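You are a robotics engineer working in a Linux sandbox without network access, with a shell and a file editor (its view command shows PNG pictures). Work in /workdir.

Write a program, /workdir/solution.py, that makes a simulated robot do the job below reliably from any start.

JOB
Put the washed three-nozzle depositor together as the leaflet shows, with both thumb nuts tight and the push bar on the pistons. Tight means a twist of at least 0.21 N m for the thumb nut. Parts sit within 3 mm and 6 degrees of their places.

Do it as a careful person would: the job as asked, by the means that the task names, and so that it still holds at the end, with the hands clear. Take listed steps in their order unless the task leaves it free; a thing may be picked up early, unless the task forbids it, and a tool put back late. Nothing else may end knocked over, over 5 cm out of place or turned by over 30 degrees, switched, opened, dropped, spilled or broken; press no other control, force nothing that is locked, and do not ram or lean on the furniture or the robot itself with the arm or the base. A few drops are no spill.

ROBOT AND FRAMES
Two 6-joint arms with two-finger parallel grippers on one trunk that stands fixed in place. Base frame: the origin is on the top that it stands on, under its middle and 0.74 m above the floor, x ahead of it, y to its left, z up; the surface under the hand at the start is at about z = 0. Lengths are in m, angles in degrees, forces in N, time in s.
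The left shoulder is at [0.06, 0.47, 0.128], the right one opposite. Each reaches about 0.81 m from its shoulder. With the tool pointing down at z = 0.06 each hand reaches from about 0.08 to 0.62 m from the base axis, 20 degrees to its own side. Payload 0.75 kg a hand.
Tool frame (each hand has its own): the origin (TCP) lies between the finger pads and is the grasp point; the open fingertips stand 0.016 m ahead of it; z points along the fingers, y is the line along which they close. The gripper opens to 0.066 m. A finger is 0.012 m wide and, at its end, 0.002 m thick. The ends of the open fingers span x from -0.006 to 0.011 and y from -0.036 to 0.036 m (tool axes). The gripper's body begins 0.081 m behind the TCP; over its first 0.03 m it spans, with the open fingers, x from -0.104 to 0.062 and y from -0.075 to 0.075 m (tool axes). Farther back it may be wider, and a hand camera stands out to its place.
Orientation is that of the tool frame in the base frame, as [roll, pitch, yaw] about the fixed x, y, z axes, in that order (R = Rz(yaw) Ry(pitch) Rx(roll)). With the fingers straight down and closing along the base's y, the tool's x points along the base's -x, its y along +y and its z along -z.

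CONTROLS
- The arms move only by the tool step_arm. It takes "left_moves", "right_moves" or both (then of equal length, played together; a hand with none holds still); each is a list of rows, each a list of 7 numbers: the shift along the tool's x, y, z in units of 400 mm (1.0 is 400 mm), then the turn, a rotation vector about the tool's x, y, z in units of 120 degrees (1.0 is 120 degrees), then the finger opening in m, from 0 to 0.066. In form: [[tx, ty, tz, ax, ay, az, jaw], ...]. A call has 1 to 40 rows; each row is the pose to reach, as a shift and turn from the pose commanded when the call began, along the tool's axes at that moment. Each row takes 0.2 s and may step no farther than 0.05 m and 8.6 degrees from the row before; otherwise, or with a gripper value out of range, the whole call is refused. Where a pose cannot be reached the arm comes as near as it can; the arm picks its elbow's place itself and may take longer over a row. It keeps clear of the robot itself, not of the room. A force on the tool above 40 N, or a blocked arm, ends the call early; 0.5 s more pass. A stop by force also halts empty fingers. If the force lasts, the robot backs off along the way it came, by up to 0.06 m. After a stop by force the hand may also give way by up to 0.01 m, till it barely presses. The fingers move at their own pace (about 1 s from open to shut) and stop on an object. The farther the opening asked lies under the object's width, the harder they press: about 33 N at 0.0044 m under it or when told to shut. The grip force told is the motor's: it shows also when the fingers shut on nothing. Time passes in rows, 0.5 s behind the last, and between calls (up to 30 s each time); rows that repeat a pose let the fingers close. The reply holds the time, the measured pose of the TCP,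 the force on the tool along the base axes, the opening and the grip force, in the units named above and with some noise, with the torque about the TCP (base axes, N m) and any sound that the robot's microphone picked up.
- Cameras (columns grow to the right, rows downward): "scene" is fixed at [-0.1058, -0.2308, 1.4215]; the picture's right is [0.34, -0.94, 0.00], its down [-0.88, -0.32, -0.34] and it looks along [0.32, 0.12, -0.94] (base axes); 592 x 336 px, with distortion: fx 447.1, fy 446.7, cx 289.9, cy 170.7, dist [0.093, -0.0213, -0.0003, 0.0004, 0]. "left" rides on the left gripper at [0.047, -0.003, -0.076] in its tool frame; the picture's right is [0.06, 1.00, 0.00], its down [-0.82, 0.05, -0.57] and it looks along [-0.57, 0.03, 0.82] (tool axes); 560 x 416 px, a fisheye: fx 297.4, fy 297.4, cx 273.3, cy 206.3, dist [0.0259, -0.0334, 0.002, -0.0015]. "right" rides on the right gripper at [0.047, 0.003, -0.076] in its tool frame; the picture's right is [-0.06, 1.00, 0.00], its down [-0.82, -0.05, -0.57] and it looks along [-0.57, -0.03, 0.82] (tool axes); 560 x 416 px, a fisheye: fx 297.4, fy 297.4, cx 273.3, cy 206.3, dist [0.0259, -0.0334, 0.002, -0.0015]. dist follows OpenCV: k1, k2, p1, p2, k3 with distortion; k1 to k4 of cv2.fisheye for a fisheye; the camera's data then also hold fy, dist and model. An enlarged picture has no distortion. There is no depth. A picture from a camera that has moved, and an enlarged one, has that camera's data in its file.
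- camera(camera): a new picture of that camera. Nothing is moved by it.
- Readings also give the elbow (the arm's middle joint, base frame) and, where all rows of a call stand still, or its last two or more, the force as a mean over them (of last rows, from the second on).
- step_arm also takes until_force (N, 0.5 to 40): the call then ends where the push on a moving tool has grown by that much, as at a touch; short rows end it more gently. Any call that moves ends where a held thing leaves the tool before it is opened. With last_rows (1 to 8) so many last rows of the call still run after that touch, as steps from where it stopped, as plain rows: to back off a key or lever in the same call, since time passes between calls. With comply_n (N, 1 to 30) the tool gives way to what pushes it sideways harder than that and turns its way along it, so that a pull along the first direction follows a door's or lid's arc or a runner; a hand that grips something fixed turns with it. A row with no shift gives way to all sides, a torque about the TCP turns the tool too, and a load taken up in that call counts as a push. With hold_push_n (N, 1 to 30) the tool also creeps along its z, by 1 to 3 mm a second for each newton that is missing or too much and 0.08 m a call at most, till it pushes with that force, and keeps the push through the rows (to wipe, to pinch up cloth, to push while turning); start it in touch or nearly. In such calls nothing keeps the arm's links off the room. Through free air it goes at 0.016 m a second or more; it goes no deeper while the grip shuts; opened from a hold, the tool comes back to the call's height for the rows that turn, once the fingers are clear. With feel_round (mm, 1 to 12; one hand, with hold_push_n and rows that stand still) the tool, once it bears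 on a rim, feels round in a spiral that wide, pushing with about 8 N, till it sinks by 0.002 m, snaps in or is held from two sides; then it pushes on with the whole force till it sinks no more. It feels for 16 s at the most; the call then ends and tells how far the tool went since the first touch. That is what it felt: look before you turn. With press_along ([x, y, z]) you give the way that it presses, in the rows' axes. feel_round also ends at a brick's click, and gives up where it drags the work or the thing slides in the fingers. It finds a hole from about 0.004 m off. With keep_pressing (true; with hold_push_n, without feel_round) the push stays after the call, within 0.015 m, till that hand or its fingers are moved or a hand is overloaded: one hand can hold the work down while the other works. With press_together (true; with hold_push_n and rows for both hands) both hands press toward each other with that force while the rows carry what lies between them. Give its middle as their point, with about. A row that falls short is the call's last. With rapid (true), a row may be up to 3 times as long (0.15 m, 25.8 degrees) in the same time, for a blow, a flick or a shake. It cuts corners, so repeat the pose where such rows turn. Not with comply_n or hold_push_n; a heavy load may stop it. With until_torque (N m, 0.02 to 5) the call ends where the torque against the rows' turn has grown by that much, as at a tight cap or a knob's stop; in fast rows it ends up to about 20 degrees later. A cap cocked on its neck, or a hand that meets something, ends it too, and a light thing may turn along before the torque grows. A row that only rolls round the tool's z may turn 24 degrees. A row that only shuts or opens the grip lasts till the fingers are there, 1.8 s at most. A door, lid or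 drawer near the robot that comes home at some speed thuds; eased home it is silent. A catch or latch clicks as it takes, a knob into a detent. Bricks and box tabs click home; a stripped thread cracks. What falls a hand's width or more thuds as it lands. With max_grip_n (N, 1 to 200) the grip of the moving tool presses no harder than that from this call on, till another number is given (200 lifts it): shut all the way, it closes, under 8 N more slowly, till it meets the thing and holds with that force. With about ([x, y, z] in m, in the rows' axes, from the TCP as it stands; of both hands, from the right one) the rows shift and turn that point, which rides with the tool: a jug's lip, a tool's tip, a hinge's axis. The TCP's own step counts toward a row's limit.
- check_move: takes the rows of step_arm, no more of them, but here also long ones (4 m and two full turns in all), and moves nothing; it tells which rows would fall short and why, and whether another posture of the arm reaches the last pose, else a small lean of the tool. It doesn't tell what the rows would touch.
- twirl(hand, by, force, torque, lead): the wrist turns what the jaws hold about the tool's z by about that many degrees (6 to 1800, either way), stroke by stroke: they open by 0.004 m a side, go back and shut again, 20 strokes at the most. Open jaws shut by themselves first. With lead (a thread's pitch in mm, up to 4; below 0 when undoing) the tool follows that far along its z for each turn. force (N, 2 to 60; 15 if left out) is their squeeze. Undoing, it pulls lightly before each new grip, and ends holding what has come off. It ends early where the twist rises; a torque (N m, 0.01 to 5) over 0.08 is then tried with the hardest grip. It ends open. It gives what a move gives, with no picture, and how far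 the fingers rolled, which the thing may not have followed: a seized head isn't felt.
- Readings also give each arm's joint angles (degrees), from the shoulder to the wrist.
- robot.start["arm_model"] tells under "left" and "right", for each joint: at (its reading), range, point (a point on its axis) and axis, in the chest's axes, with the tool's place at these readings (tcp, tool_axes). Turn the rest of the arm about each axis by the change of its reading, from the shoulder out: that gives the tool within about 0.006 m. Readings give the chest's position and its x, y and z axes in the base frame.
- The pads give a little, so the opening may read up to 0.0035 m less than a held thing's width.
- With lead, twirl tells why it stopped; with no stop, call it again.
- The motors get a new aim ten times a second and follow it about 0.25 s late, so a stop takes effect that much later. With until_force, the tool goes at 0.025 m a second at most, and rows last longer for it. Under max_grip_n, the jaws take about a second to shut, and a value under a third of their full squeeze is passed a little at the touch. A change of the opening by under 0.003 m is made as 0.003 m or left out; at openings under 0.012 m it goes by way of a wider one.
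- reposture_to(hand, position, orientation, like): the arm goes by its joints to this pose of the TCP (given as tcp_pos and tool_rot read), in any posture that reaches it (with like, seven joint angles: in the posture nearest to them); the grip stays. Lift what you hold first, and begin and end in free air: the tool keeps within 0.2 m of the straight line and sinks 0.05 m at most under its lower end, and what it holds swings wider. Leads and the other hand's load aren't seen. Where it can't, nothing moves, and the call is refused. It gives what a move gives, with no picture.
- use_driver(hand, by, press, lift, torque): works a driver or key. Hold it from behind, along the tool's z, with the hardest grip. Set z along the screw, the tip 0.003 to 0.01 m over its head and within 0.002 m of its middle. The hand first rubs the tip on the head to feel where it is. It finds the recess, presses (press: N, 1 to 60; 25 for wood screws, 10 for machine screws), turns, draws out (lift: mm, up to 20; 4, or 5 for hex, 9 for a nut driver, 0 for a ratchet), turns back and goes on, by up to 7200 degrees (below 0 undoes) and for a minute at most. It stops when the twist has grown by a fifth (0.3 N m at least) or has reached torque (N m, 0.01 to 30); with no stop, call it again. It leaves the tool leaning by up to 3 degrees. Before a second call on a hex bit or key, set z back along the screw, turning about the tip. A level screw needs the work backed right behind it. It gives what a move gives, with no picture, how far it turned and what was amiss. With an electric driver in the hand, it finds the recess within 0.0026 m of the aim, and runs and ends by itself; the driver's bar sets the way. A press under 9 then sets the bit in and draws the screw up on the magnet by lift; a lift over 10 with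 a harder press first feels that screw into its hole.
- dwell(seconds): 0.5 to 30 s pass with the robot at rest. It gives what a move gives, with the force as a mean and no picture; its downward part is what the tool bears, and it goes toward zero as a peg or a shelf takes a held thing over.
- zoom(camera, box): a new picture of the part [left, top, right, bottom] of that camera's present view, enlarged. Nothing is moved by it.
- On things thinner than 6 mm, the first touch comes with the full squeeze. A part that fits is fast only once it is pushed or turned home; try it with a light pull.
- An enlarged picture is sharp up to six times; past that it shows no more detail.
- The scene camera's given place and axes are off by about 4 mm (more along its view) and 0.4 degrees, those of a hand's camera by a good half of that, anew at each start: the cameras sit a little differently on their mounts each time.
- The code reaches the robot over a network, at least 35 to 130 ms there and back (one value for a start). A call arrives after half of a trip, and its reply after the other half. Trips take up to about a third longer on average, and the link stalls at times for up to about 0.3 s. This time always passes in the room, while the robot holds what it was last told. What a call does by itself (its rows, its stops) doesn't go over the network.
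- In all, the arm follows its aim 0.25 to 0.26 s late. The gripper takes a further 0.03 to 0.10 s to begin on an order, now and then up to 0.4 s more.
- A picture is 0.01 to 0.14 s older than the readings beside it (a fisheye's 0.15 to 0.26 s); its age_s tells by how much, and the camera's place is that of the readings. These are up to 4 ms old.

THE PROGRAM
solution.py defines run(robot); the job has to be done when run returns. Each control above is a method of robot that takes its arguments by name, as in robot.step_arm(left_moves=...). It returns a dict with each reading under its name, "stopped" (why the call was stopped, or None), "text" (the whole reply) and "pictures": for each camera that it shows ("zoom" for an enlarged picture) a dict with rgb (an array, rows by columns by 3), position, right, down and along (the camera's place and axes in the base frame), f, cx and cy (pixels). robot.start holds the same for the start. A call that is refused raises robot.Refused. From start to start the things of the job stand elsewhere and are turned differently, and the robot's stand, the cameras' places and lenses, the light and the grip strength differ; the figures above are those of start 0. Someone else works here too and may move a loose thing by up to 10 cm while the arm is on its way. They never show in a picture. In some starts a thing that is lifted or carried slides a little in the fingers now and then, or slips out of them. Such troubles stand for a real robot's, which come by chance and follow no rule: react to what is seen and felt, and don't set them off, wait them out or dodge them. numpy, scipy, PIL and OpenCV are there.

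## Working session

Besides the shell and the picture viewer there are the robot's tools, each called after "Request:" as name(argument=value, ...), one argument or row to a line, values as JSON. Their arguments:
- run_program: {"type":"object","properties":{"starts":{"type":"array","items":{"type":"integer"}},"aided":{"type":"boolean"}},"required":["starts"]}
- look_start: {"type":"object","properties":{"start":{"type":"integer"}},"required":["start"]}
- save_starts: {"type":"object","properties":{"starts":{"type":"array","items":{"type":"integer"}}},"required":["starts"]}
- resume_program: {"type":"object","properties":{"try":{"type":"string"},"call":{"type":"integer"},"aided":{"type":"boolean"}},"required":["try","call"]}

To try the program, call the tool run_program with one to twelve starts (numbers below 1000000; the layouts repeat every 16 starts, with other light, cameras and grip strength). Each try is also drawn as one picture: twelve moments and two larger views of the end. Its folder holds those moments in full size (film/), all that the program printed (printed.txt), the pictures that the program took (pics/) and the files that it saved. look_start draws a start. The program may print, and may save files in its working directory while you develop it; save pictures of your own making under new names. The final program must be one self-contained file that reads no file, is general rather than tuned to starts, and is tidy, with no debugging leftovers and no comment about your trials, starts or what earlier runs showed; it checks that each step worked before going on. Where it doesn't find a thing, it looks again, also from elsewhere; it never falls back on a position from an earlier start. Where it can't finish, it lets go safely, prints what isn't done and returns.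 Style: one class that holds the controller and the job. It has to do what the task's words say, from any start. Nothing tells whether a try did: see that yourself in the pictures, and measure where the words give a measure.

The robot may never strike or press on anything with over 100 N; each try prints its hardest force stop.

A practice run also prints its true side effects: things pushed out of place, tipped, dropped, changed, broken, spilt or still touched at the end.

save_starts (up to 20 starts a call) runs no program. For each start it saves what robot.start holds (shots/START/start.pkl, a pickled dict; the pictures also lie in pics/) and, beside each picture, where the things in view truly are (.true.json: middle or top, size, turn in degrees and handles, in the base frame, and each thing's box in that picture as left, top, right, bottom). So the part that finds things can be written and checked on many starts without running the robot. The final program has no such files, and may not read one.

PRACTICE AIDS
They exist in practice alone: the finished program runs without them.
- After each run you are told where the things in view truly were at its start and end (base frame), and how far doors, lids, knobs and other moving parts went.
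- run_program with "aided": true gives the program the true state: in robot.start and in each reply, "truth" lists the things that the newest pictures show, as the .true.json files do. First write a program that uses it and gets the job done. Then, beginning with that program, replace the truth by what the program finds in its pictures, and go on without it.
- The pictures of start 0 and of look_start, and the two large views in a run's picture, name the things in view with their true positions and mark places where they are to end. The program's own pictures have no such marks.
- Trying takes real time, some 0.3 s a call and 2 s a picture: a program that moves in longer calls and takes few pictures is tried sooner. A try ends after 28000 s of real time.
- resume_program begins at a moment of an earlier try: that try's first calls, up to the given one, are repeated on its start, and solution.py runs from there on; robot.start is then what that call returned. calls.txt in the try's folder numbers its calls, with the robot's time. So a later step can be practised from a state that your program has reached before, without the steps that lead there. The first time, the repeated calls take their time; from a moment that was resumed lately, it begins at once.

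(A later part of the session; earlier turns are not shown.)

```bash
cd /workdir; cat dev/i_find.py dev/j_job.py dev/k_run.py
```

```text
    # ------------------------------------------------------------ finding things

    def stand_over(self, point, aslant=False):
        """Have a free hand look down at a point, from another side than of late; gives its arm, or None if neither can."""
        point = np.clip(point, (0.02, -0.5, 0), (0.6, 0.56, 0.15))
        used = [way for spot, way in self.looks[-30:] if np.linalg.norm((spot - point)[:2]) < 0.05]
        tilt, heading, roll = np.radians(box((30, 42) if aslant else (2, 15, 30, 42), range(0, 360, 30), range(0, 360, 30))).T
        R = about(Z, heading) @ about(Y, -tilt) @ about(Z, roll - heading) @ DOWN
        tools = poses(point + R[..., 2] * (OVERLOOK - point[2]) / R[:, 2:, 2] - R[..., 0] * 0.047, R)
        cost = 1.5 * tilt ** 2 + 0.3 * np.sin(roll) ** 2 + sum(2 * np.exp(-((R[..., 2] - way) ** 2).sum(axis=1) / 0.12) for way in used)
        best = Record(cost=np.inf, arm=None)
        for arm in [arm for arm in self.arms if not arm.held]:
            q = self.joints(arm, tools)
            total = cost + 0.3 * strain(q) + 0.1 * np.abs(q - arm.q).sum(axis=1) + 0.3 * arm.parked
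            few = np.argsort(total)[:250]
            total = total[few] + np.where(self.clearance(arm, q[few], hand_balls(WIDE_OPEN), 0.02).min(axis=1) < 1, np.inf, 0)
            if total.min() < best.cost:
                k = few[total.argmin()]
                best = Record(cost=total.min(), arm=arm, q=q[k], way=R[k, :, 2])
        if best.arm:
            self.looks.append((point, best.way))
            best.arm.jaw = WIDE_OPEN * MM
            self.travel(best.arm, best.q)
        return best.arm

    def overview(self, arm):
        """A picture of all that the fingers don't hide."""
        return self.view(arm, apply(self.where(arm.camera), 0.3 * np.array(box((-0.72, 0.72), (-1.5, -0.06), (1,)))), 0)

    def sight(self, view):
        """What a view shows that isn't known yet, once the landmarks in it have told where its camera was."""
        arm = view.arm
        self.recall(view)
        for thing in [thing for thing in self.things if thing.form.name in LANDMARKS]:
            self.measure(view, arm, thing, (0,) if self.frame else (0, 0.1 * ARM_ERROR, ARM_ERROR), arm)
        self.measure(view, arm, arm.hand)
        sight = sight_of(view, self.where(arm.camera), [(self.where(arm), arm.hand.form.solids), (np.eye(4), MAST.solids + BASES.solids)])
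        for thing in self.things:
            explain(sight, self.where(thing), thing.form)
        return sight

    def scene(self):
        return [(self.where(thing), thing.form) for thing in self.things]

    def missing(self, form):
        return KINDS[form].count - sum(thing.form is form for thing in self.things)

    def study(self, views):
        """Search the views for whatever is missing: large things first, and among the rest always the surest."""
        for forms, sure in ((DRAINERS, -1), ((LEAFLET, FRAME), 0), (PARTS, 0.6), (PARTS, 0.5), (PARTS, 0)):
            sights, found = [self.sight(view) for view in views if any(map(self.missing, forms))], {}
            while sights:
                for form in forms:
                    if self.missing(form) and form not in found:
                        found[form] = [each for each in search(form, sights, self.scene(), self.rng, self.phantoms)[:1] if each.merit > sure]
                if not any(found.values()):
                    break
                best = max(sum(found.values(), []), key=lambda each: each.merit)
                self.adopt(best)
                for sight in sights:
                    explain(sight, best.fit.pose, best.form)
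                found = {form: each for form, each in found.items()
                         if not each or gaps(apply(each[0].pose, form.corners), best.pose, best.form, 0.02).min() > 0.01}
        self.rest()

    def adopt(self, found):
        form, T = found.form, found.fit.pose
        if form in DRAINERS:
            view = found.sights[0].view
            self.recall(view)
            found.fit.seen_at = self.where(view.arm.camera) @ inverse(found.sights[0].camera) @ found.fit.seen_at
            self.absorb(view.arm, self.new_thing(form, found.pose, spread_of((20, 20, 0.1), (0.03, 0.03, 5))), found.fit)
        elif form in FURNITURE:
            thing = self.new_thing(form, flat_pose(*T[:2, 3], yaw_of(T)), spread_of((2, 2, 0.1), (0.03, 0.03, 1)))
            self.frame = thing if form is FRAME else self.frame
        else:
            self.new_thing(form, T, spread_of(2, 4) if found.free else spread_of((1.5, 1.5, 0.5), (0.2, 0.2, 1.5)))

    def review(self, views, thing):
        """If a large thing doesn't show where it was, search for it nearby."""
        supports = []
        for view in views:
            self.recall(view)
            supports.append(self.measure(view, view.arm, thing, self.slacks(thing)))
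        if not any(supports) or max(filter(None, supports)) > SEEN:
            return
        self.things.remove(thing)
        found = search(thing.form, [self.sight(view) for view in views], self.scene(), self.rng)
        self.things.append(thing)
        if found and found[0].fit.support > SEEN and np.linalg.norm((found[0].fit.pose - thing.pose)[:2, 3]) < 0.15:
            T = found[0].fit.pose
            turned_round = thing.form is FRAME and T[:3, 0] @ thing.pose[:3, 0] < 0
            self.assume(thing, flat_pose(*T[:2, 3], yaw_of(T) + np.pi * turned_round), spread_of((3, 3, 0.1), (0.03, 0.03, 1.5)))

    def overviews(self, points):
        return [self.overview(arm) for arm in map(self.stand_over, points) if arm]

    def survey(self, near=None):
        """Look round afresh near a point, and while that leaves something missing, over the whole table and at what is unexplained."""
        views, followed = [], []
        for spots in [SPOTS if near is None else [near * (1, 1, 0)] * 3, SPOTS, SPOTS]:
            views += self.overviews(spots)
            for thing in [thing for thing in self.things if thing.form.name not in LANDMARKS and thing.parent is None]:
                if spots is SPOTS or thing.form in PARTS and np.linalg.norm((self.where(thing)[:3, 3] - near)[:2]) < 0.15:
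                    self.forget(thing)
            for thing in [thing for thing in self.things if thing.form in FURNITURE]:
                self.review(views, thing)
            self.study(views)
            for _ in range(4 if spots is SPOTS else 1):
                if (lead := self.lead(views, followed)) is not None:
                    followed.append(lead)
                    self.study(self.overviews([lead] * 3))
            if not any(map(self.missing, KINDS)):
                return
        if not self.frame:
            raise Setback("the frame can't be found")
        if self.missing(NUT):
            self.search_shade(views)

    def lead(self, views, followed):
        """The place, apart from those followed up already, where the colours most suggest a missing part; None if there is none."""
        if not self.frame or not any(map(self.missing, PARTS)):
            return None
        sights = [self.sight(view) for view in views]
        hints = [found for form in filter(self.missing, PARTS) for found in colour_search(form, sights, self.scene(), self.rng)]
        self.rest()
        for found in sorted(hints, key=lambda each: -each.area * each.fill):
            middle = apply(found.pose, Z * found.form.height / 2)
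            if found.fill > 0.2 and borne(found.form, found.pose, self.scene()) and all(np.linalg.norm(middle - old) > 0.06 for old in followed):
                return middle
        return None

    def search_shade(self, views):
        """In deep shade, as under the rack, a nut shows its colour but no edges."""
        for found in colour_search(NUT, [self.sight(view) for view in views], self.scene(), self.rng):
            if found.pose[2, 2] > 0.999 and found.fill > (0.2 if self.overhung(NUT, found.pose) else 0.55):
                self.new_thing(NUT, found.pose, spread_of(3, 4))
                break
        self.rest()

    def find_tilt(self, view, arm, nut):
        """A nut's outline is much the same at any tilt, so it is tried at many."""
        camera, T, _ = self.seen_from(arm, nut)
        sights, middle = [Record(view=view, camera=camera, bodies=self.bodies(arm, nut))], apply(T, Z * NUT_MIDDLE)
        guesses = [T] + [pose(middle, turn(Z * heading) @ turn(Y * tilt * DEG)) @ pose(-Z * NUT_MIDDLE)
                         for tilt, count in ((0, 1), (25, 6), (50, 9), (80, 12), (115, 9), (150, 5), (180, 1))
                         for heading in np.arange(count) * 2 * np.pi / count]
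        best = Record(support=0, pose=T)
        for guess in guesses:
            to_origin = carried(middle, guess[:3, 3])
            found = fit(sights, guess, to_origin @ spread_of(2.5, 8) @ to_origin.T, NUT, self.rng)
            if found and found.support > best.support:
                best = found
        if best.support > WELL_SEEN:
            self.assume(nut, axial_pose(best.pose[:3, 3], best.pose[:3, 2]), spread_of(1, 1.5))

    # ------------------------------------------------------------ the frame

    def stud_costs(self, T):
        """For frame poses T: how hard it is for each arm to turn a nut on each stud."""
        tops = np.stack([(T @ (x * MM, 0, 0.172, 1))[..., :3] for x in STUDS], axis=-2)
        q = np.stack([self.joints(arm, poses(tops, DOWN)) for arm in self.arms])
        near_trunk = ((0.19 - np.linalg.norm(tops[..., :2], axis=-1)).clip(0) / 0.04) ** 2
        return 2 * strain(q * (1, 1, 1, 1, 1, 0)) + near_trunk

    def awkwardness(self, T):
        """For frame poses T: a cost of putting on the nuts, which lie on the left, and the plate and bar, on the right."""
        left, right = self.stud_costs(T)
        cost = np.minimum(left, right + 0.4).sum(axis=-1)
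        for form, height in ((PLATE, 0.175), (BAR, 0.215)):
            grips = GRIPS[form.name]
            tools = T[:, None, None] @ pose(Z * height) @ spins_of(form)[:, None] @ np.array([grip.tool for grip in grips])
            left, right = [(strain(self.joints(arm, tools)) + [grip.cost for grip in grips]).min(axis=(1, 2)) for arm in self.arms]
            cost += np.minimum(left + 2 * RELAY, right)
        return np.minimum(cost, 100)

    def frame_move(self):
        """A plan to slide the frame to where the hands can work on it with ease; None if it had better stay."""
        T, grips = self.where(self.frame), GRIPS[FRAME.name]
        start = np.array([*T[:2, 3], yaw_of(T)])
        goals = np.array(box(np.arange(0.18, 0.35, 0.015), np.arange(-0.02, 0.09, 0.015), start[2] + np.radians(np.arange(-100, 101, 10))))

        def flat(rows):
            return poses(rows * (1, 1, 0), about(Z, rows[..., 2]))

        costs = self.awkwardness(flat(goals)) + 0.8 + np.abs(goals - start) @ (2, 2, 0.4)
        own = np.array([grip.cost for grip in grips])
        least, best = self.awkwardness(T[None])[0], None
        for k in np.argsort(costs)[:400]:
            if costs[k] >= least:
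                break
            path = flat(np.linspace(start, goals[k], 8))
            room = self.room_for(self.frame, path)
            if room.min() < min(room[0], 0.012) or room[-1] < 0.015:
                continue
            tools = path[:, None, None] @ spins_of(FRAME)[:, None] @ np.array([grip.tool for grip in grips])
            for arm in self.arms:
                q = self.joints(arm, tools)
                cost = costs[k] + 30 * max(0.04 - room[-1], 0) + 0.3 * strain(q).max(axis=0) + own + self.bad_luck(tools[0])
                cost[(np.abs(np.diff(q, axis=0)).max(axis=(0, -1)) > 0.6) | (np.abs(q[..., 5]).max(axis=0) > 140 * DEG)] = np.inf
                fine = cost < least
                if fine.any():
                    cost[fine] += np.where(self.clearance(arm, q[0, fine], hand_balls(WIDE_OPEN)).min(axis=-1) < 0.8, np.inf, 0)
                spin, g = np.unravel_index(cost.argmin(), cost.shape)
                if cost[spin, g] < least:
                    least, best = cost[spin, g], Record(thing=self.frame, arm=arm, grip=grips[g], stance=T, tool=tools[0, spin, g],
                                                        end=tools[-1, spin, g], seat=Record(pose=path[-1], on_frame=False))
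        return best

    def slide_frame(self, plan):
        """Ease the frame's weight and slide it. It twists in the fingers, so it is looked at and the hand goes on."""
        arm, frame, nominal = plan.arm, self.frame, self.frame.pose
        self.line(arm, shifted(self.where(arm), Z * 0.008))
        for _ in range(3):
            if self.line(arm, self.tool_over(plan, 0.008), step=0.004):
                break
            to_origin = carried(plan.grip.pinch, frame.pose[:3, 3])
            upright = self.where(arm)[2, :3]
            twist = spread_of((10, 2, 3), 1.5)
            twist[3:, 3:] += np.outer(upright, upright) * (12 * DEG) ** 2
            self.loosen(frame, to_origin @ twist @ to_origin.T)
            self.look(arm, [frame])
            miss = step_between(self.where(frame), self.where(frame) @ inverse(frame.pose) @ inverse(self.where(arm))
                                @ self.tool_over(plan, 0) @ frame.pose)
            if np.linalg.norm(miss[:2]) < 0.006 and abs(miss[5]) < 4 * DEG:
                break
        T = self.where(frame)
        T = flat_pose(*T[:2, 3], yaw_of(T))
        self.line(arm, shifted(self.where(arm), -Z * 0.008))
        self.line(arm, T @ inverse(nominal))
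        self.let_go(arm)
        self.assume(frame, T, spread_of((3, 3, 0.1), (0.03, 0.03, 3)))
        if not self.look(arm, [frame])[0]:
            raise Setback("the frame isn't where it was put")

    def set_frame(self):
        for _ in range(4):
            plan = self.frame_move()
            if plan is None:
                return
            if self.pick(plan):
                self.slide_frame(plan)

    # ------------------------------------------------------------ the nuts

    def roll(self, arm, by, step=23 * DEG, axis=0.0, lead=0.0, **options):
        """Turn the wrist about a line along the tool's z, at x = axis, advancing by lead for each turn."""
        while abs(by) > 1e-6:
            part = np.clip(by, -min(170 * DEG, 39 * step), min(170 * DEG, 39 * step))
            angles = np.linspace(0, part, 2 + int(abs(part) / step))[1:]
            stopped = self.send(arm, poses(X * axis + Z * lead * angles[:, None] / (2 * np.pi), about(Z, angles)) @ pose(-X * axis), **options)
            if stopped:
                return stopped
            by -= part
        return None

    def reach_nut(self, seat):
        """Put the open fingers of the better arm round a nut; gives the arm and the wrist's free range."""
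        nut, side = seat.thing, int(seat.pose[0, 3] > 0)
        arm = self.arms[np.argmin(self.stud_costs(self.where(self.frame))[:, side])]
        self.trouble = self.where(nut)[:3, 3]
        rolls = np.radians(np.arange(-160, 161, 10))
        q = np.tile(self.joints(arm, pose(self.place(seat)[:3, 3] + Z * NUT_GRIP, DOWN)), (len(rolls), 1))
        q[:, 5] = rolls
        below = [thing for thing in self.things if self.frame in (thing, thing.parent)]
        free = np.isfinite(strain(q)) & (self.clearance(arm, q, hand_balls(44), ignore=below).min(axis=1) > 0.5)
        runs = np.flatnonzero(np.diff(np.r_[False, free, False])).reshape(-1, 2) - (0, 1)
        if not len(runs) or np.diff(runs).max() < 6:
            raise Setback("a stud is out of reach")
        first, last = rolls[runs[np.diff(runs).argmax()]]
        q = self.joints(arm, pose(self.where(nut)[:3, 3] + Z * (NUT_GRIP + 0.028), DOWN))
        arm.jaw = 44 * MM
        self.travel(arm, np.r_[q[:5], first].clip(LOWEST, HIGHEST))
        self.centre_on(arm, seat, 0, 0.02, 2 * MM)
        self.line(arm, shifted(self.where(arm), -Z * 0.018))
        return arm, first, last

    def centre_on(self, arm, seat, axis, above, tolerance):
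        """Look at the frame, which creeps while the nuts are turned, and set the hand upright over a nut."""
        self.loosen(self.frame, self.slacks(self.frame)[0])
        self.look_at_seat(arm, seat)
        R = self.where(arm)[:3, :3]
        goal = pose(self.where(seat.thing)[:3, 3] + Z * (NUT_GRIP + above), swing(R[:, 2], -Z) @ R) @ pose(-X * axis)
        self.line(arm, goal)
        self.settle(arm, goal, np.zeros(3), np.array([1, 1, 1.6]) * tolerance)

    def stroke(self, arm, seat, first, by, force, **options):
        """Take a nut anew at that roll of the wrist and turn it down; gives why the turn ended early, if it did."""
        nut, axis = seat.thing, (PAD_MIDDLE if force > 10 else 1.5) * MM
        self.grip(arm, 40 * MM)
        self.roll(arm, first - arm.aim[5])
        self.centre_on(arm, seat, axis, 0, 0.7 * MM)
        self.grip(arm, 0, force)
        if not 24 * MM < arm.opening < 32 * MM:
            raise Setback("the fingers missed a thumb nut")
        before = arm.q[5]
        stopped = self.roll(arm, by, axis=axis, lead=PITCH, **options)
        nut.pose[2, 3] = max(nut.pose[2, 3] - 0.985 * PITCH * (arm.q[5] - before) / (2 * np.pi), seat.pose[2, 3])
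        return stopped

    def leave_nut(self, arm):
        self.grip(arm, 44 * MM)
        self.line(arm, shifted(self.where(arm), Z * 0.028))

    def run_down(self, seat):
        """Turn a nut, by count, till just short of the plate, which one nut alone would tip up."""
        arm, first, last = self.reach_nut(seat)
        near_enough = 0.1 * MM
        while (gap := seat.thing.pose[2, 3] - seat.pose[2, 3] - 0.4 * MM) > near_enough:
            if self.stroke(arm, seat, first, min(last - first, gap / PITCH * 2 * np.pi), 10, until_torque=0.15):
                near_enough += 0.7 * MM
        self.leave_nut(arm)

    def tighten(self, seat, twist):
        """Turn a nut on till the wrist, which adds its own friction, reads that twist, or a little less if the fingers keep slipping."""
        arm, first, last = self.reach_nut(seat)
        by, enough = min(last - first - 30 * DEG, 150 * DEG), twist
        for _ in range(int(6 * np.pi / by) + 1):
            if not self.stroke(arm, seat, first, by, 200, step=4 * DEG, until_torque=max(twist - 0.1, 0.1)):
                continue
            peak = 0
            for _ in range(12):
                held = min(arm.twist, self.steady_twist(arm))
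                peak = max(peak, held)
                if arm.opening < EMPTY or held < peak - 0.08:
                    break
                if held >= enough:
                    return self.leave_nut(arm)
                self.roll(arm, 2 * DEG, axis=PAD_MIDDLE * MM)
            enough = max(0.94 * enough, 0.85 * twist)
        self.leave_nut(arm)
        raise Setback("a thumb nut doesn't come tight")

    def steady_twist(self, arm):
        self.rest()
        return arm.twist

    # ------------------------------------------------------------ the job

    def next_move(self, form, empty):
        """The part to take next and its seat: first any that is on the frame, else for the seat farthest from the parts."""
        things = [thing for thing in self.things if thing.form is form and thing not in [seat.thing for seat in self.seats]]
        if not things:
            raise Setback(f"a {form.name} is missing")
        for thing in things:
            if gaps(apply(self.where(thing), form.corners), self.where(self.frame), FRAME, 0.01).min() < 0.004 or thing.parent:
                return thing, min(empty, key=lambda seat: np.linalg.norm((self.place(seat) - self.where(thing))[:2, 3]))
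        side = np.sign(sum(self.where(thing)[1, 3] for thing in things))
        seat = min(empty, key=lambda seat: side * self.place(seat)[1, 3])
        return min(things, key=lambda thing: self.route(thing, seat, False).cost), seat

    def install(self, form):
        """Fill the seats for one kind of part, and look them over once more."""
        seats = [seat for seat in self.seats if seat.form is form]
        for _ in range(20):
            empty = [seat for seat in seats if not seat.thing]
            if not empty:
                arm = self.stand_over(self.where(self.frame)[:3, 3] + Z * seats[0].pose[2, 3], form is PISTON)
                if all(self.check_seat(seat, seat.thing, arm) for seat in seats):
                    return
                continue
            thing, seat = self.next_move(form, empty)
            if thing.parent and self.check_seat(seat, thing):
                continue
            plan = self.route(thing, seat, not thing.parent)
            if not np.isfinite(plan.cost):
                self.trouble, seat.tries = self.where(thing)[:3, 3], seat.tries + bool(thing.parent)
                if not thing.parent and not (form in (NOZZLE, NUT) and self.drag_out(thing)):
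                    self.push_out(thing)
                raise Setback(f"a {form.name} is out of reach")
            if not self.pick(plan):
                continue
            self.bring(plan)
            if plan.seat is seat:
                seat.tries += 1
                self.check_seat(seat, thing, plan.arm)
            else:
                self.check_rest(plan)
        raise Setback(f"a {form.name} won't sit right")

    def recover(self):
        """Let things come to rest, free the hands and look round again."""
        self.rest(2)
        for arm in self.arms:
            arm.grasp = arm.opening
            if arm.held and (arm.held is self.frame or arm.opening < EMPTY or self.seat_round(arm.held, 0.75)):
                self.trouble = self.where(arm.held)[:3, 3]
                self.let_go(arm)
            elif arm.held:
                self.lift(arm)
                self.survey(self.trouble)
                self.put_aside(arm)
            elif arm.jaw == 0:
                self.leave_nut(arm)
        for thing in self.things:
            if self.frame and thing.parent is None and (seat := self.seat_round(thing, 1, 0.03)):
                self.assume(thing, seat.pose, spread_of(1, 1), self.frame)
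        self.survey(self.trouble)

    def put_aside(self, arm):
        """Set the held part down on the table, if need be at the tilt that it was taken at."""
        thing, index = arm.held, self.arms.index(arm)
        k = GRIPS[thing.form.name].index(thing.grip)
        for tilts in (RESTING_TILTS[thing.form], (round(angle(thing.stance[:3, 2], Z) / DEG),)):
            options = [(self.holds(thing, rest.pose, 0.04, [thing]), rest) for rest in self.rests(thing, tilts)]
            (cost, tools), rest = min(options, key=lambda option: option[0][0][index, k] + 2 * option[1].cost - 3 * min(option[1].pose[0, 3], 0.2))
            if np.isfinite(cost[index, k]):
                plan = Record(arm=arm, thing=thing, seat=rest, end=tools[index, k])
                self.travel(arm, self.joints(arm, self.tool_over(plan, 0.04)))
                self.lower(plan)
                break
        self.trouble = self.where(thing)[:3, 3]
        self.let_go(arm)

    def persist(self, step):
        """Do a step, taking stock after each setback; False if it fails time and again."""
        for attempt in range(12):
            try:
                if attempt:
                    self.recover()
                step()
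                return True
            except (Setback, self.robot.Refused, ValueError) as setback:  # A search without candidates raises the last.
                print(f"Setback: {setback}.")
                self.mishaps, self.tried = self.mishaps + self.tried, []
        return False

    def steps(self):
        first, second = [seat for seat in self.seats if seat.form is NUT]
        return [("finding the parts", self.survey),
                ("standing the frame within reach", self.set_frame),
                ("the nozzles", lambda: self.install(NOZZLE)),
                ("the barrels", lambda: self.install(BARREL)),
                ("the clamp plate", lambda: self.install(PLATE)),
                ("the thumb nuts", lambda: self.install(NUT)),
                ("running down the first nut", lambda: self.run_down(first)),
                ("running down the second nut", lambda: self.run_down(second)),
                ("snugging the second nut", lambda: self.tighten(second, SNUG)),
                ("tightening the first nut", lambda: self.tighten(first, TIGHT)),
                ("tightening the second nut", lambda: self.tighten(second, TIGHT)),
                ("the pistons", lambda: self.install(PISTON)),
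                ("the push bar", lambda: self.install(BAR))]

    def assemble(self):
        steps = self.steps()
        while steps and self.persist(steps[0][1]):
            steps.pop(0)
        self.persist(self.stand_clear)
        print("Not done: " + ", ".join(name for name, _ in steps) + "." if steps else "The depositor is put together.")

    def stand_clear(self):
        if any(arm.jaw == 0 for arm in self.arms):
            raise Setback("a hand is still shut")
        for arm in self.arms:
            self.park(arm)


def run(robot):
    DepositorJob(robot).assemble()
```

```bash
cd /workdir; cat dev/z_dev.py dev/x_lib.py dev/x_all.py dev/x_r.py dev/off.py; cat lg.sh lv.sh; sed -n 1,78p dev/f_grips.py
```

```text
# ================================================================ development only
import pickle, os, time, traceback
def one_thread():
    import ctypes
    cv2.setNumThreads(1)
        for n in ('openblas_set_num_threads','openblas_set_num_threads64_','scipy_openblas_set_num_threads64_','scipy_openblas_set_num_threads'):
            try: getattr(ctypes.CDLL(l),n)(1)
            except Exception: pass
try: one_thread()
except Exception: pass
np.set_printoptions(suppress=True, linewidth=200, precision=2)
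SHAPES={'depositor frame':FRAME,'depositor nozzle':NOZZLE,'depositor barrel':BARREL,'depositor piston':PISTON,'clamp plate':PLATE,'push bar':BAR,'thumb nut':NUT,'barrel drainer':LEFT_DRAINER,'piston drainer':RIGHT_DRAINER,'depositor leaflet':LEAFLET}
GRIPID={id(g):(n,k) for n in GRIPS for k,g in enumerate(GRIPS[n])}
def true_pose(t):
    R=turn(Z*t['yaw']*DEG)@turn(X*t['tilt']*DEG); return pose(np.array(t['centre'])-R[:,2]*t['size'][2]/2,R)
LOG=open('log.txt','w'); REC=open('rec.pkl','wb')
def log(*a,**k): print(*a,file=LOG,flush=True)
class Spy:
    def __init__(s,r): s.r=r; s.start=r.start; s.Refused=r.Refused; s.n=0; s.last=r.start; s.truth=r.start.get('truth'); s.clock=0
    def __getattr__(s,name):
        def call(**k):
            s.n+=1; out=getattr(s.r,name)(**k); s.last=out; s.clock=out.get('clock',s.clock)
            if out.get('pictures'): s.picture=list(out['pictures'].values())[0]; s.truth=out.get('truth')
            if out.get('stopped') or 'sound' in out['text'] or 'short' in out['text'] or name=='twirl':
                log(f'  [{s.n}] {name}:',' | '.join(l for l in out['text'].split('\n') if not l.startswith(('left_','right_','chest','left joints','right joints','clock','truth')))[:600])
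            return out
        return call
class Dev(DepositorJob):
    def __init__(s,robot):
        s.shot=None; s.t0=time.time(); s.cpu0=time.process_time(); os.makedirs('v',exist_ok=True)
        if 'scene' in (robot.start.get('pictures') or {}): super().__init__(Spy(robot))
        else: s.robot=Spy(robot)
    def say(s,*a): log(f'[{s.robot.n} t{s.robot.clock:.0f} r{time.time()-s.t0:.0f} c{time.process_time()-s.cpu0:.0f}]',*a,flush=True)
    def flush(s):
        if s.shot is None: return
        n,arm,v,p,items,cam,notes=s.shot; s.shot=None
        im=p['rgb'].copy(); bodies=[(T,f.solids) for T,f in items]
        for T,f in items:
            at=project(v,cam,apply(T,f.edges[visible_edges(v,cam,T,f.edges,bodies,pitch=6,most=500),:3]))[0]
            for x,y in at: cv2.circle(im,(int(x*16),int(y*16)),12,(0,255,0),-1,cv2.LINE_AA,4)
        cv2.imwrite(f'v/{n:04d}.jpg',im[...,::-1],[1,85])
        pickle.dump(dict({k:x for k,x in p.items() if k!='rgb'},n=n,hand=arm,items=[(T,f.name) for T,f in items],cam=cam,truth=s.robot.truth,**s.extra,jpg=cv2.imencode('.jpg',p['rgb'][...,::-1],[1,96])[1]),open(f'v/{n:04d}.pkl','wb'))
        log(f'  view {n} {arm} f{v.f:.0f}',' '.join(notes),flush=True)
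    def note_view(s,arm,text=None):
        n,a,v,p,_,_,notes=s.shot
        s.shot=(n,a,v,p,[(s.where(t),t.form) for t in s.things+[arm.hand]],s.where(arm.camera),notes+([text] if text else []))
        s.extra=dict(q=arm.q,errors=arm.errors.copy(),opening=arm.opening,tool=s.where(arm),mount=arm.camera.pose,held=arm.held and arm.held.form.name)
    def view(s,arm,*a,**k):
        s.flush(); v=super().view(arm,*a,**k); s.shot=(s.robot.n,arm.name,v,s.robot.picture,None,None,[]); s.note_view(arm); return v
    def take(s,reply): s.flush(); return super().take(reply)
    def send(s,arm,moves,**o):
        r=super().send(arm,moves,**o); l=s.robot.last
        pickle.dump(dict(n=s.robot.n,arm=arm.name,aim=arm.aim,q=arm.q,F=arm.force,M=l[arm.name+'_ft_torque'],stopped=r,o=o),REC); REC.flush()
        if 'hold_push_n' in o: log('  ',l['text'].split('clock')[0][:400],[x for x in l['text'].split('\n') if not x.startswith(('left','right','chest','clock','truth'))])
        return r
    def measure(s,view,arm,thing,*a,**k):
        rel=lambda: inverse(s.where(arm.camera))@s.where(thing)
        before=rel(); r=super().measure(view,arm,thing,*a,**k); after=rel()
        if r is not None and s.shot and s.shot[2] is view:
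            rot=angle(before[:3,2],after[:3,2]) if thing.form.round else np.linalg.norm(step_between(before,after)[3:])
            s.note_view(arm,f'{thing.form.name[:8]}:{r:.2f}({np.linalg.norm(after[:3,3]-before[:3,3])*1e3:.1f},{rot/DEG:.1f})')
        return r
    def versus(s,thing):
        T=s.where(thing); c=T[:3,3]+T[:3,2]*thing.form.height/2
        ts=[t for t in s.robot.truth or [] if t['name'] in SHAPES and SHAPES[t['name']].name==thing.form.name]
        if not ts: return ''
        t=min(ts,key=lambda t:np.linalg.norm(c-t['centre'])); return f"{thing.form.name} est {c*1e3} tilt {angle(T[:3,2],Z)/DEG:.1f} yaw {yaw_of(T)/DEG:.1f} true {t['centre']} tilt {t['tilt']} yaw {t['yaw']}"
    def save(s,name='state.pkl'):
        s.flush(); d={k:v for k,v in s.__dict__.items() if k not in('robot','shot','t0','cpu0','extra')}
        P=pickle.Pickler(open(name,'wb')); P.persistent_id=lambda o: 'Record' if o is Record else GRIPID[id(o)] if id(o) in GRIPID else o.name if isinstance(o,Record) and hasattr(o,'edges') and (o.name=='hand' or o in SHAPES.values()) else None; P.dump(d); s.say('saved',name)
    def load(s,name):
        U=type('U',(pickle.Unpickler,),{'find_class':lambda u,m,n:Record if n in('SimpleNamespace','Record') else pickle.Unpickler.find_class(u,m,n)})(open(name,'rb')); U.persistent_load=lambda n:Record if n=='Record' else GRIPS[n[0]][n[1]] if isinstance(n,tuple) else {f.name:f for f in list(SHAPES.values())+[hand_shape(66)]}[n]; s.phantoms=[]; s.__dict__.update(U.load()); [vars(t).setdefault('leeway',1) for t in s.nodes]; s.take(s.robot.start)
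    def survey(s,near=None):
        s.say('SURVEY',None if near is None else near*1e3); s.seen_truth={}
        super().survey(near); s.say('surveyed; missing',[f.name for f in KINDS if s.missing(f)])
    def overview(s,arm):
        v=super().overview(arm); s.seen_truth.update({(t['name'],tuple(np.round(t['centre'],2))):t for t in s.robot.truth or []}); return v
    def adopt(s,c):
        super().adopt(c); form=c.form; t=s.things[-1]; T=s.where(t); m=apply(T,Z*form.height/2)
        ts=[x for x in s.seen_truth.values() if SHAPES.get(x['name']) is form]; x=min(ts,key=lambda x:np.linalg.norm(m-x['centre']),default=None)
        log('  found %s %s tilt %.0f sup %.2f fill %.2f'%(form.name,np.round(m*1e3).astype(int),angle(T[:3,2],Z)/DEG,c.fit.support,c.fill),x and '| off %.0f tilt %.0f'%(np.linalg.norm(m-x['centre'])*1e3,x['tilt']))
    def line(s,arm,goal,*a,**k):
        r=super().line(arm,goal,*a,**k); p=getattr(s,'tracing',None)
        if p: LOG.write('(%.1f %.1f %.1f|%d) '%(*(inverse(s.place(p.seat))@s.where(p.thing))[:3,3]*1e3,arm.force[2]))
        return r
    def pass_over(s,arm,goal):
        s.lacks=[]
        try: super().pass_over(arm,goal)
        finally:
            if min(s.lacks)>0 or len(s.lacks)>8: s.say('LACK %.2f'%min(s.lacks),len(s.lacks),arm.held and arm.held.form.name)
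    def lack_of_room(s,*a): s.lacks.append(super().lack_of_room(*a)); return s.lacks[-1]
    def reach_in(s,arm,T): s.say('REACH_IN',arm.name,arm.jaw,T[:3,3]*1e3,T[:3,2]); super().reach_in(arm,T)
    def lead(s,*a):
        p=super().lead(*a)
        if p is not None: s.say('LEAD',p*1e3)
        return p
    def lower(s,p):
        s.tracing=p
        try: super().lower(p)
        finally: s.tracing=None
        s.say('lowered %.1f'%(s.height(p)*1e3),'elbow %.0f'%(p.arm.q[2]/DEG))
    def wiggle(s,arm,r):
        z=s.where(arm)[2,3]; super().wiggle(arm,r); s.say('wiggled %.1f'%((z-s.where(arm)[2,3])*1e3))
    def pick(s,p):
        s.say('PICK',p.thing.form.name,p.arm.name,'tilt %.0f'%(p.grip.tilt/DEG),'z %.0f'%(apply(p.grip.tool,p.grip.pinch)[2]*1e3),'cost %.2f'%getattr(p,'cost',0),'from',p.stance[:3,3]*1e3,'%.0f'%(angle(p.stance[:3,2],Z)/DEG),'to',s.place(p.seat)[:3,3]*1e3,'' if p.seat.on_frame else 'TABLE %.0f'%(yaw_of(p.seat.pose)/DEG))
        r=super().pick(p); s.say('picked',r,p.arm.opening); return r
    def check_seat(s,seat,t,arm=None):
        try: return super().check_seat(seat,t,arm)
        finally: s.say('SEAT',seat.thing is t,s.versus(t))
    def recover(s):
        try: super().recover()
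        except Exception as e: s.say('SETBACK in recover',repr(e)); raise
    def slide_frame(s,p): super().slide_frame(p); s.say(s.versus(s.frame),'awk',s.awkwardness(s.where(s.frame)[None]))
    def stroke(s,arm,seat,first,by,force,**o):
        r=super().stroke(arm,seat,first,by,force,**o); s.say('stroke',arm.name,'%.0f of %.0f gap %.1f twist %.2f w %.1f'%((arm.q[5]-first)/DEG,by/DEG,seat.thing.pose[2,3]*1e3-150,arm.twist,arm.opening*1e3),s.versus(seat.thing).split('true')[-1]); return r
    def steady_twist(s,arm): a=arm.twist; r=super().steady_twist(arm); LOG.write('tw %.0f %.2f %.2f; '%(arm.q[5]/DEG,a,r)); return r
    def persist(s,step):
        def logged():
            try: step()
            except Exception as e: s.say('SETBACK',repr(e)); s.save(f'sb{s.robot.n}.pkl'); raise
        r=super().persist(logged); s.stepno=getattr(s,'stepno',0)+1; s.save(f'step{s.stepno}.pkl'); return r
def aim(s,arm,x,y,z=0.3,yaw=0,pitch=0):
    T=pose((x,y,z),turn(Z*yaw*DEG)@turn(-Y*pitch*DEG)@DOWN); s.travel(arm,s.joints(arm,T))
def of(s,form): return [t for t in s.things if t.form.name==form.name]
def run(robot):
    s=Dev(robot)
    try: main(s)
    except Exception: log(traceback.format_exc()); s.flush()
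def resume(s,path):
    s.load(path); k=s.stepno; steps=s.steps; s.steps=lambda:steps()[k:]; Dev.steps=lambda s:DepositorJob.steps(s)[k:]; del s.steps; s.assemble()
def main(s): s.assemble()
CASES={52:('037',438),53:('037',233),51:('037',173),50:('037',519),57:('037',716),55:('037',653)}
def main(s):
    import re
    st=int(re.search(r'start(\d+)',os.getcwd())[1]); run,n=CASES[st]
    s.load(f'/workdir/runs/{run}_start{st}/sb{n}.pkl'); s.mishaps=s.mishaps+s.tried; s.tried=[]
    for x in s.seats: x.safe=[r[4] for r in LEAFLET_STEPS if r[0] is x.form][0]*MM
    step=s.steps()[s.stepno][1]; first=[1]
    def again():
        if first: first.pop(); raise Setback('resumed')
        step()
    print('done',s.persist(again)); s.persist(s.stand_clear)
# exec this: the built solution as a library, with helpers for saved runs
import os,pickle,glob,sys,json
os.chdir('/tmp'); exec(open('/workdir/solution.py').read())
BYNAME={f.name:f for f in SHAPES.values()}
def run_dir(r): return glob.glob(f'/workdir/runs/{r}*')[0]
def recs(r):
    f=open(run_dir(r)+'/rec.pkl','rb'); out=[]
    try:
        while 1: out.append(pickle.load(f))
    except EOFError: return out
def shot(r,n):
    d=pickle.load(open(f'{run_dir(r)}/v/{n:04d}.pkl','rb')); d['rgb']=cv2.imdecode(d['jpg'],1)[...,::-1].copy()
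    d['items']=[(T,BYNAME.get(n) or hand_shape(round(d['opening']/MM))) for T,n in d['items']]; d['view']=view_of(d); return d
def shots(r): return sorted(int(f[-8:-4]) for f in glob.glob(run_dir(r)+'/v/*.pkl'))
def job_at(d,st=0):
    s=DepositorJob(Record(start=pickle.load(open(f'/workdir/shots/{st}/start.pkl','rb'))))
    for T,f in d['items']:
        if f.name!='hand': s.new_thing(f,T,spread_of(1,1))
    s.frame=of(s,FRAME)[0]; arm=getattr(s,d['hand']); arm.errors=d['errors']; arm.q=d['q']; arm.camera.pose=d['mount']; return s,arm
def sheet(ims,cols=3,size=420,name='s'):
    ims=[cv2.resize(np.ascontiguousarray(im[...,::-1]),(size,size),interpolation=cv2.INTER_AREA) for im in ims]; ims+=[0*ims[0]]*(-len(ims)%cols)
    cv2.imwrite(f'/workdir/pics/{name}.png',np.vstack([np.hstack(ims[i:i+cols]) for i in range(0,len(ims),cols)]))
def overlay(d,items,color=(0,255,0),im=None,cam=None):
    im=d['rgb'].copy() if im is None else im; cam=d['cam'] if cam is None else cam; bodies=[(T,f.solids) for T,f in items]
    for T,f in items:
        for x,y in project(d['view'],cam,apply(T,f.edges[visible_edges(d['view'],cam,T,f.edges,bodies,pitch=6,most=500),:3]))[0]: cv2.circle(im,(int(x*16),int(y*16)),14,color,-1,cv2.LINE_AA,4)
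    return im
def job_from(r,pk):
    s=Dev.__new__(Dev); s.shot=None; s.seen_truth={}; s.say=print; s.take=lambda r:None; s.robot=Record(start=None,truth=None); s.load(f'{run_dir(r)}/{pk}.pkl'); return s
def views_of(s,r,ns):
    out=[]
    for n in ns:
        d=shot(r,n); v=d['view']; v.arm=getattr(s,d['hand']); v.q=d['q']; v.opening=d['opening']; v.raw=d['rgb']; v.n=n; v.truth=d['truth']; out.append(v)
    return out
PAL={WOOD:(220,190,140),BLUISH:(60,120,230),SCARLET:(230,0,0),PINK:(255,150,200),BLACK:(0,0,0),DUSKY:(90,90,90),GREY:(220,220,220)}
def colour_im(g):
    c=np.zeros(g.colours.shape+(3,),np.uint8)
    for k,v in PAL.items(): c[g.colours==k]=v
    c[(g.colours&g.explained>0)&(g.colours!=WOOD)]=(120,200,120)
    return cv2.resize(c,g.view.raw.shape[1::-1],interpolation=cv2.INTER_NEAREST)
def fresh(s):
    s.mishaps=[]; s.tried=[]
    for x in s.seats: x.safe=.55*x.entry
    return s
def show(p): print('cost %.2f'%p.cost,p.arm.name,'tilt %.0f'%(p.grip.tilt/DEG),'depth %.0f'%(TIP-p.grip.pinch[2]*1e3),'tool z',p.tool[:3,2],'x',p.tool[:3,0],'seat' if p.seat.on_frame else 'table')
#!/bin/bash
# lg.sh RUN from to [v]: short log between two call numbers
awk -v a=${2:-0} -v b=${3:-99999} '{ if (match($0,/^ *\[[0-9]+[] ]/)) {m=substr($0,RSTART,RLENGTH); gsub(/[^0-9]/,"",m); n=m+0} if ($1=="view") n=$2+0; if (n>=a && n<=b) print }' /workdir/runs/$1*/log.txt | ( [ -n "$4" ] && cat || grep -v '^  view' ) | sed 's/true \[/T[/; s/  */ /g; s/ r[0-9]* c[0-9]*\]/]/; s/; the commanded pose is now the measured one//' | grep -v "^ \['" | cut -c1-${W:-260}
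#!/bin/bash
# lv.sh RUN from to: compact log with views
W=900 ./lg.sh $1 $2 $3 v | sed -E 's/\(\S+ \S+ (\S+)\.[0-9]\|(\S+)\)/\1|\2/g; s/barrel d/bd/; s/piston d/pd/; s/clamp pl/pl/; s/ (left|right) f[0-9]+//; s/ view / v/; s/step_arm: stops so far.*/FORCE STOP/' | awk '/wiggled/{printf "w%s ",$NF; next} {print}' | cut -c1-${W:-200}


# ---------------------------------------------------------------- ways to hold the parts

def grips_for(width, opening, top, pinches, tilts, offset=PAD_MIDDLE):
    """Grips across a part's y. A pinch is (x, z) on the part, how deep it lies in the fingers, and a cost."""
    grips = []
    for (x, z, depth, cost), tilt in itertools.product(pinches, np.radians(tilts)):
        R = turn(Y * tilt) @ DOWN
        tool = pose((np.array([x, 0, z]) - R @ (offset, 0, TIP - depth)) * MM, R)
        back = depth + max((top - z) * np.cos(tilt), -z * np.cos(tilt)) + 0.5 * width * abs(np.sin(tilt)) + 10
        grips.append(Record(tilt=tilt, tool=tool, pinch=np.array([offset, 0, TIP - depth]) * MM, back=back * MM,
                            width=width * MM, opening=opening * MM, cost=cost + 0.8 * tilt ** 2 - 0.1 * tilt))
    return grips


def balls_of(form):
    """Balls that stand for a carried part: its solids' middles and rims."""
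    points = form.edges[:, :3]
    points = points[np.unique((points / 0.012).round(), axis=0, return_index=True)[1]]
    return np.column_stack([points, np.full(len(points), 2 * MM), np.full(len(points), 2 * MM)])


GRIPS = {
    "frame": grips_for(57, 66, 62, [(x, 56, 8, abs(x) / 100) for x in (-28, -14, 0, 14, 28)], (-30, -15, 0, 15, 30)),
    "nozzle": grips_for(30, 46, 44, [(0, 36, 4, 0), (0, 38, 3, 0.3)], range(-150, 151, 15)),
    "barrel": grips_for(40, 51, 80, [(0, 64, 8, 0), (0, 48, 7, 0.2), (0, 68, 2, 0.8)], range(-90, 91, 15)),
    "clamp plate": grips_for(52, 66, 8, [(0, 4, 7, 0)], range(-40, 41, 10)),
    "thumb nut": grips_for(30, 46, 17, [(0, 11, 4, 0)], [*range(-150, 1, 15), *range(45, 151, 15)], offset=0)
    + grips_for(30, 46, 17, [(0, 11, 4, 2)], (15, 30), offset=0),  # Facing the camera, a nut hardly shows its tilt.
    "piston": grips_for(14, 34, 132, [(0, 104, 8, 0), (0, 96, 4, 0.2), (0, 60, 4, 0.4), (0, 36, 4, 0.6)], range(-135, 136, 15)),
    "push bar": grips_for(28, 48, 14, [(0, 8, 6, 0)], range(-40, 41, 10)),
    "lump": grips_for(30, 56, 17, [(0, 11, 4, 0)], [*range(-60, -19, 5), *range(20, 61, 5)], offset=0),
}
RESTING_TILTS = {NOZZLE: (72,), BARREL: (0, 90), PLATE: (0,), NUT: (0, 90), PISTON: (0, 95.5), BAR: (0,)}
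NUT_MIDDLE, NUT_GRIP, PITCH, THREAD = 11 * MM, 22 * MM, 1.25 * MM, 7.5 * MM
SNUG, TIGHT = 0.14, 0.35


def way_out(tools):
    """For tool poses: a backward shift, nearly level, that draws a part out from under something."""
    level = -tools[..., :3, 2] * (1, 1, 0)
    return 0.05 * level / np.linalg.norm(level, axis=-1, keepdims=True).clip(0.2) + Z * 0.012


def spins_of(form):
    """The turns about its own z that leave a shape as it was."""
    return poses(np.zeros(3), about(Z, np.radians(np.arange(0, 360, 15 if form.round else 180))))


def rests_of(form, tilts):
    """The poses in which a part is set down on the table at these tilts, with its middle over the origin."""
    rests = []
    for tilt in tilts:
        for heading in range(0, 360 if tilt else 1 if form.round else 180, 45):
            R = turn(Z * heading * DEG) @ turn(Y * tilt * DEG)
            rests.append(pose((*-R[:2, 2] * form.height / 2, -(form.corners @ R[2]).min()), R))
    return np.array(rests)


def spread_of(shift, tilt):
    """A covariance from standard deviations in mm and degrees."""
    return np.diag(np.r_[np.broadcast_to(shift, 3) * MM, np.broadcast_to(tilt, 3) * DEG] ** 2)


def axial_pose(foot, axis):
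    """The pose of a round part, with its x in the upright plane through its axis."""
    side = unit(np.cross(Z, axis)) if angle(axis, Z) % np.pi > 1e-3 else Y
    side = unit(side - axis * (side @ axis))
    return pose(foot, np.column_stack([np.cross(side, axis), side, axis]))


def squeezed(form, T, grip):
    """A part's pose in the tool's axes once the fingers have shut on it and drawn it to their middle."""
    pinched = apply(inverse(T), grip.pinch) * (not form.round, 0, 1)
    axis = T[:3, 2] if form.round else T[:3, 1]
    R = swing(axis, unit(axis * (1, 0, 1)) if form.round else Y * np.sign(axis[1])) @ T[:3, :3]
    return pose(apply(T, pinched) * (1, 0, 1) - R @ pinched, R)
```

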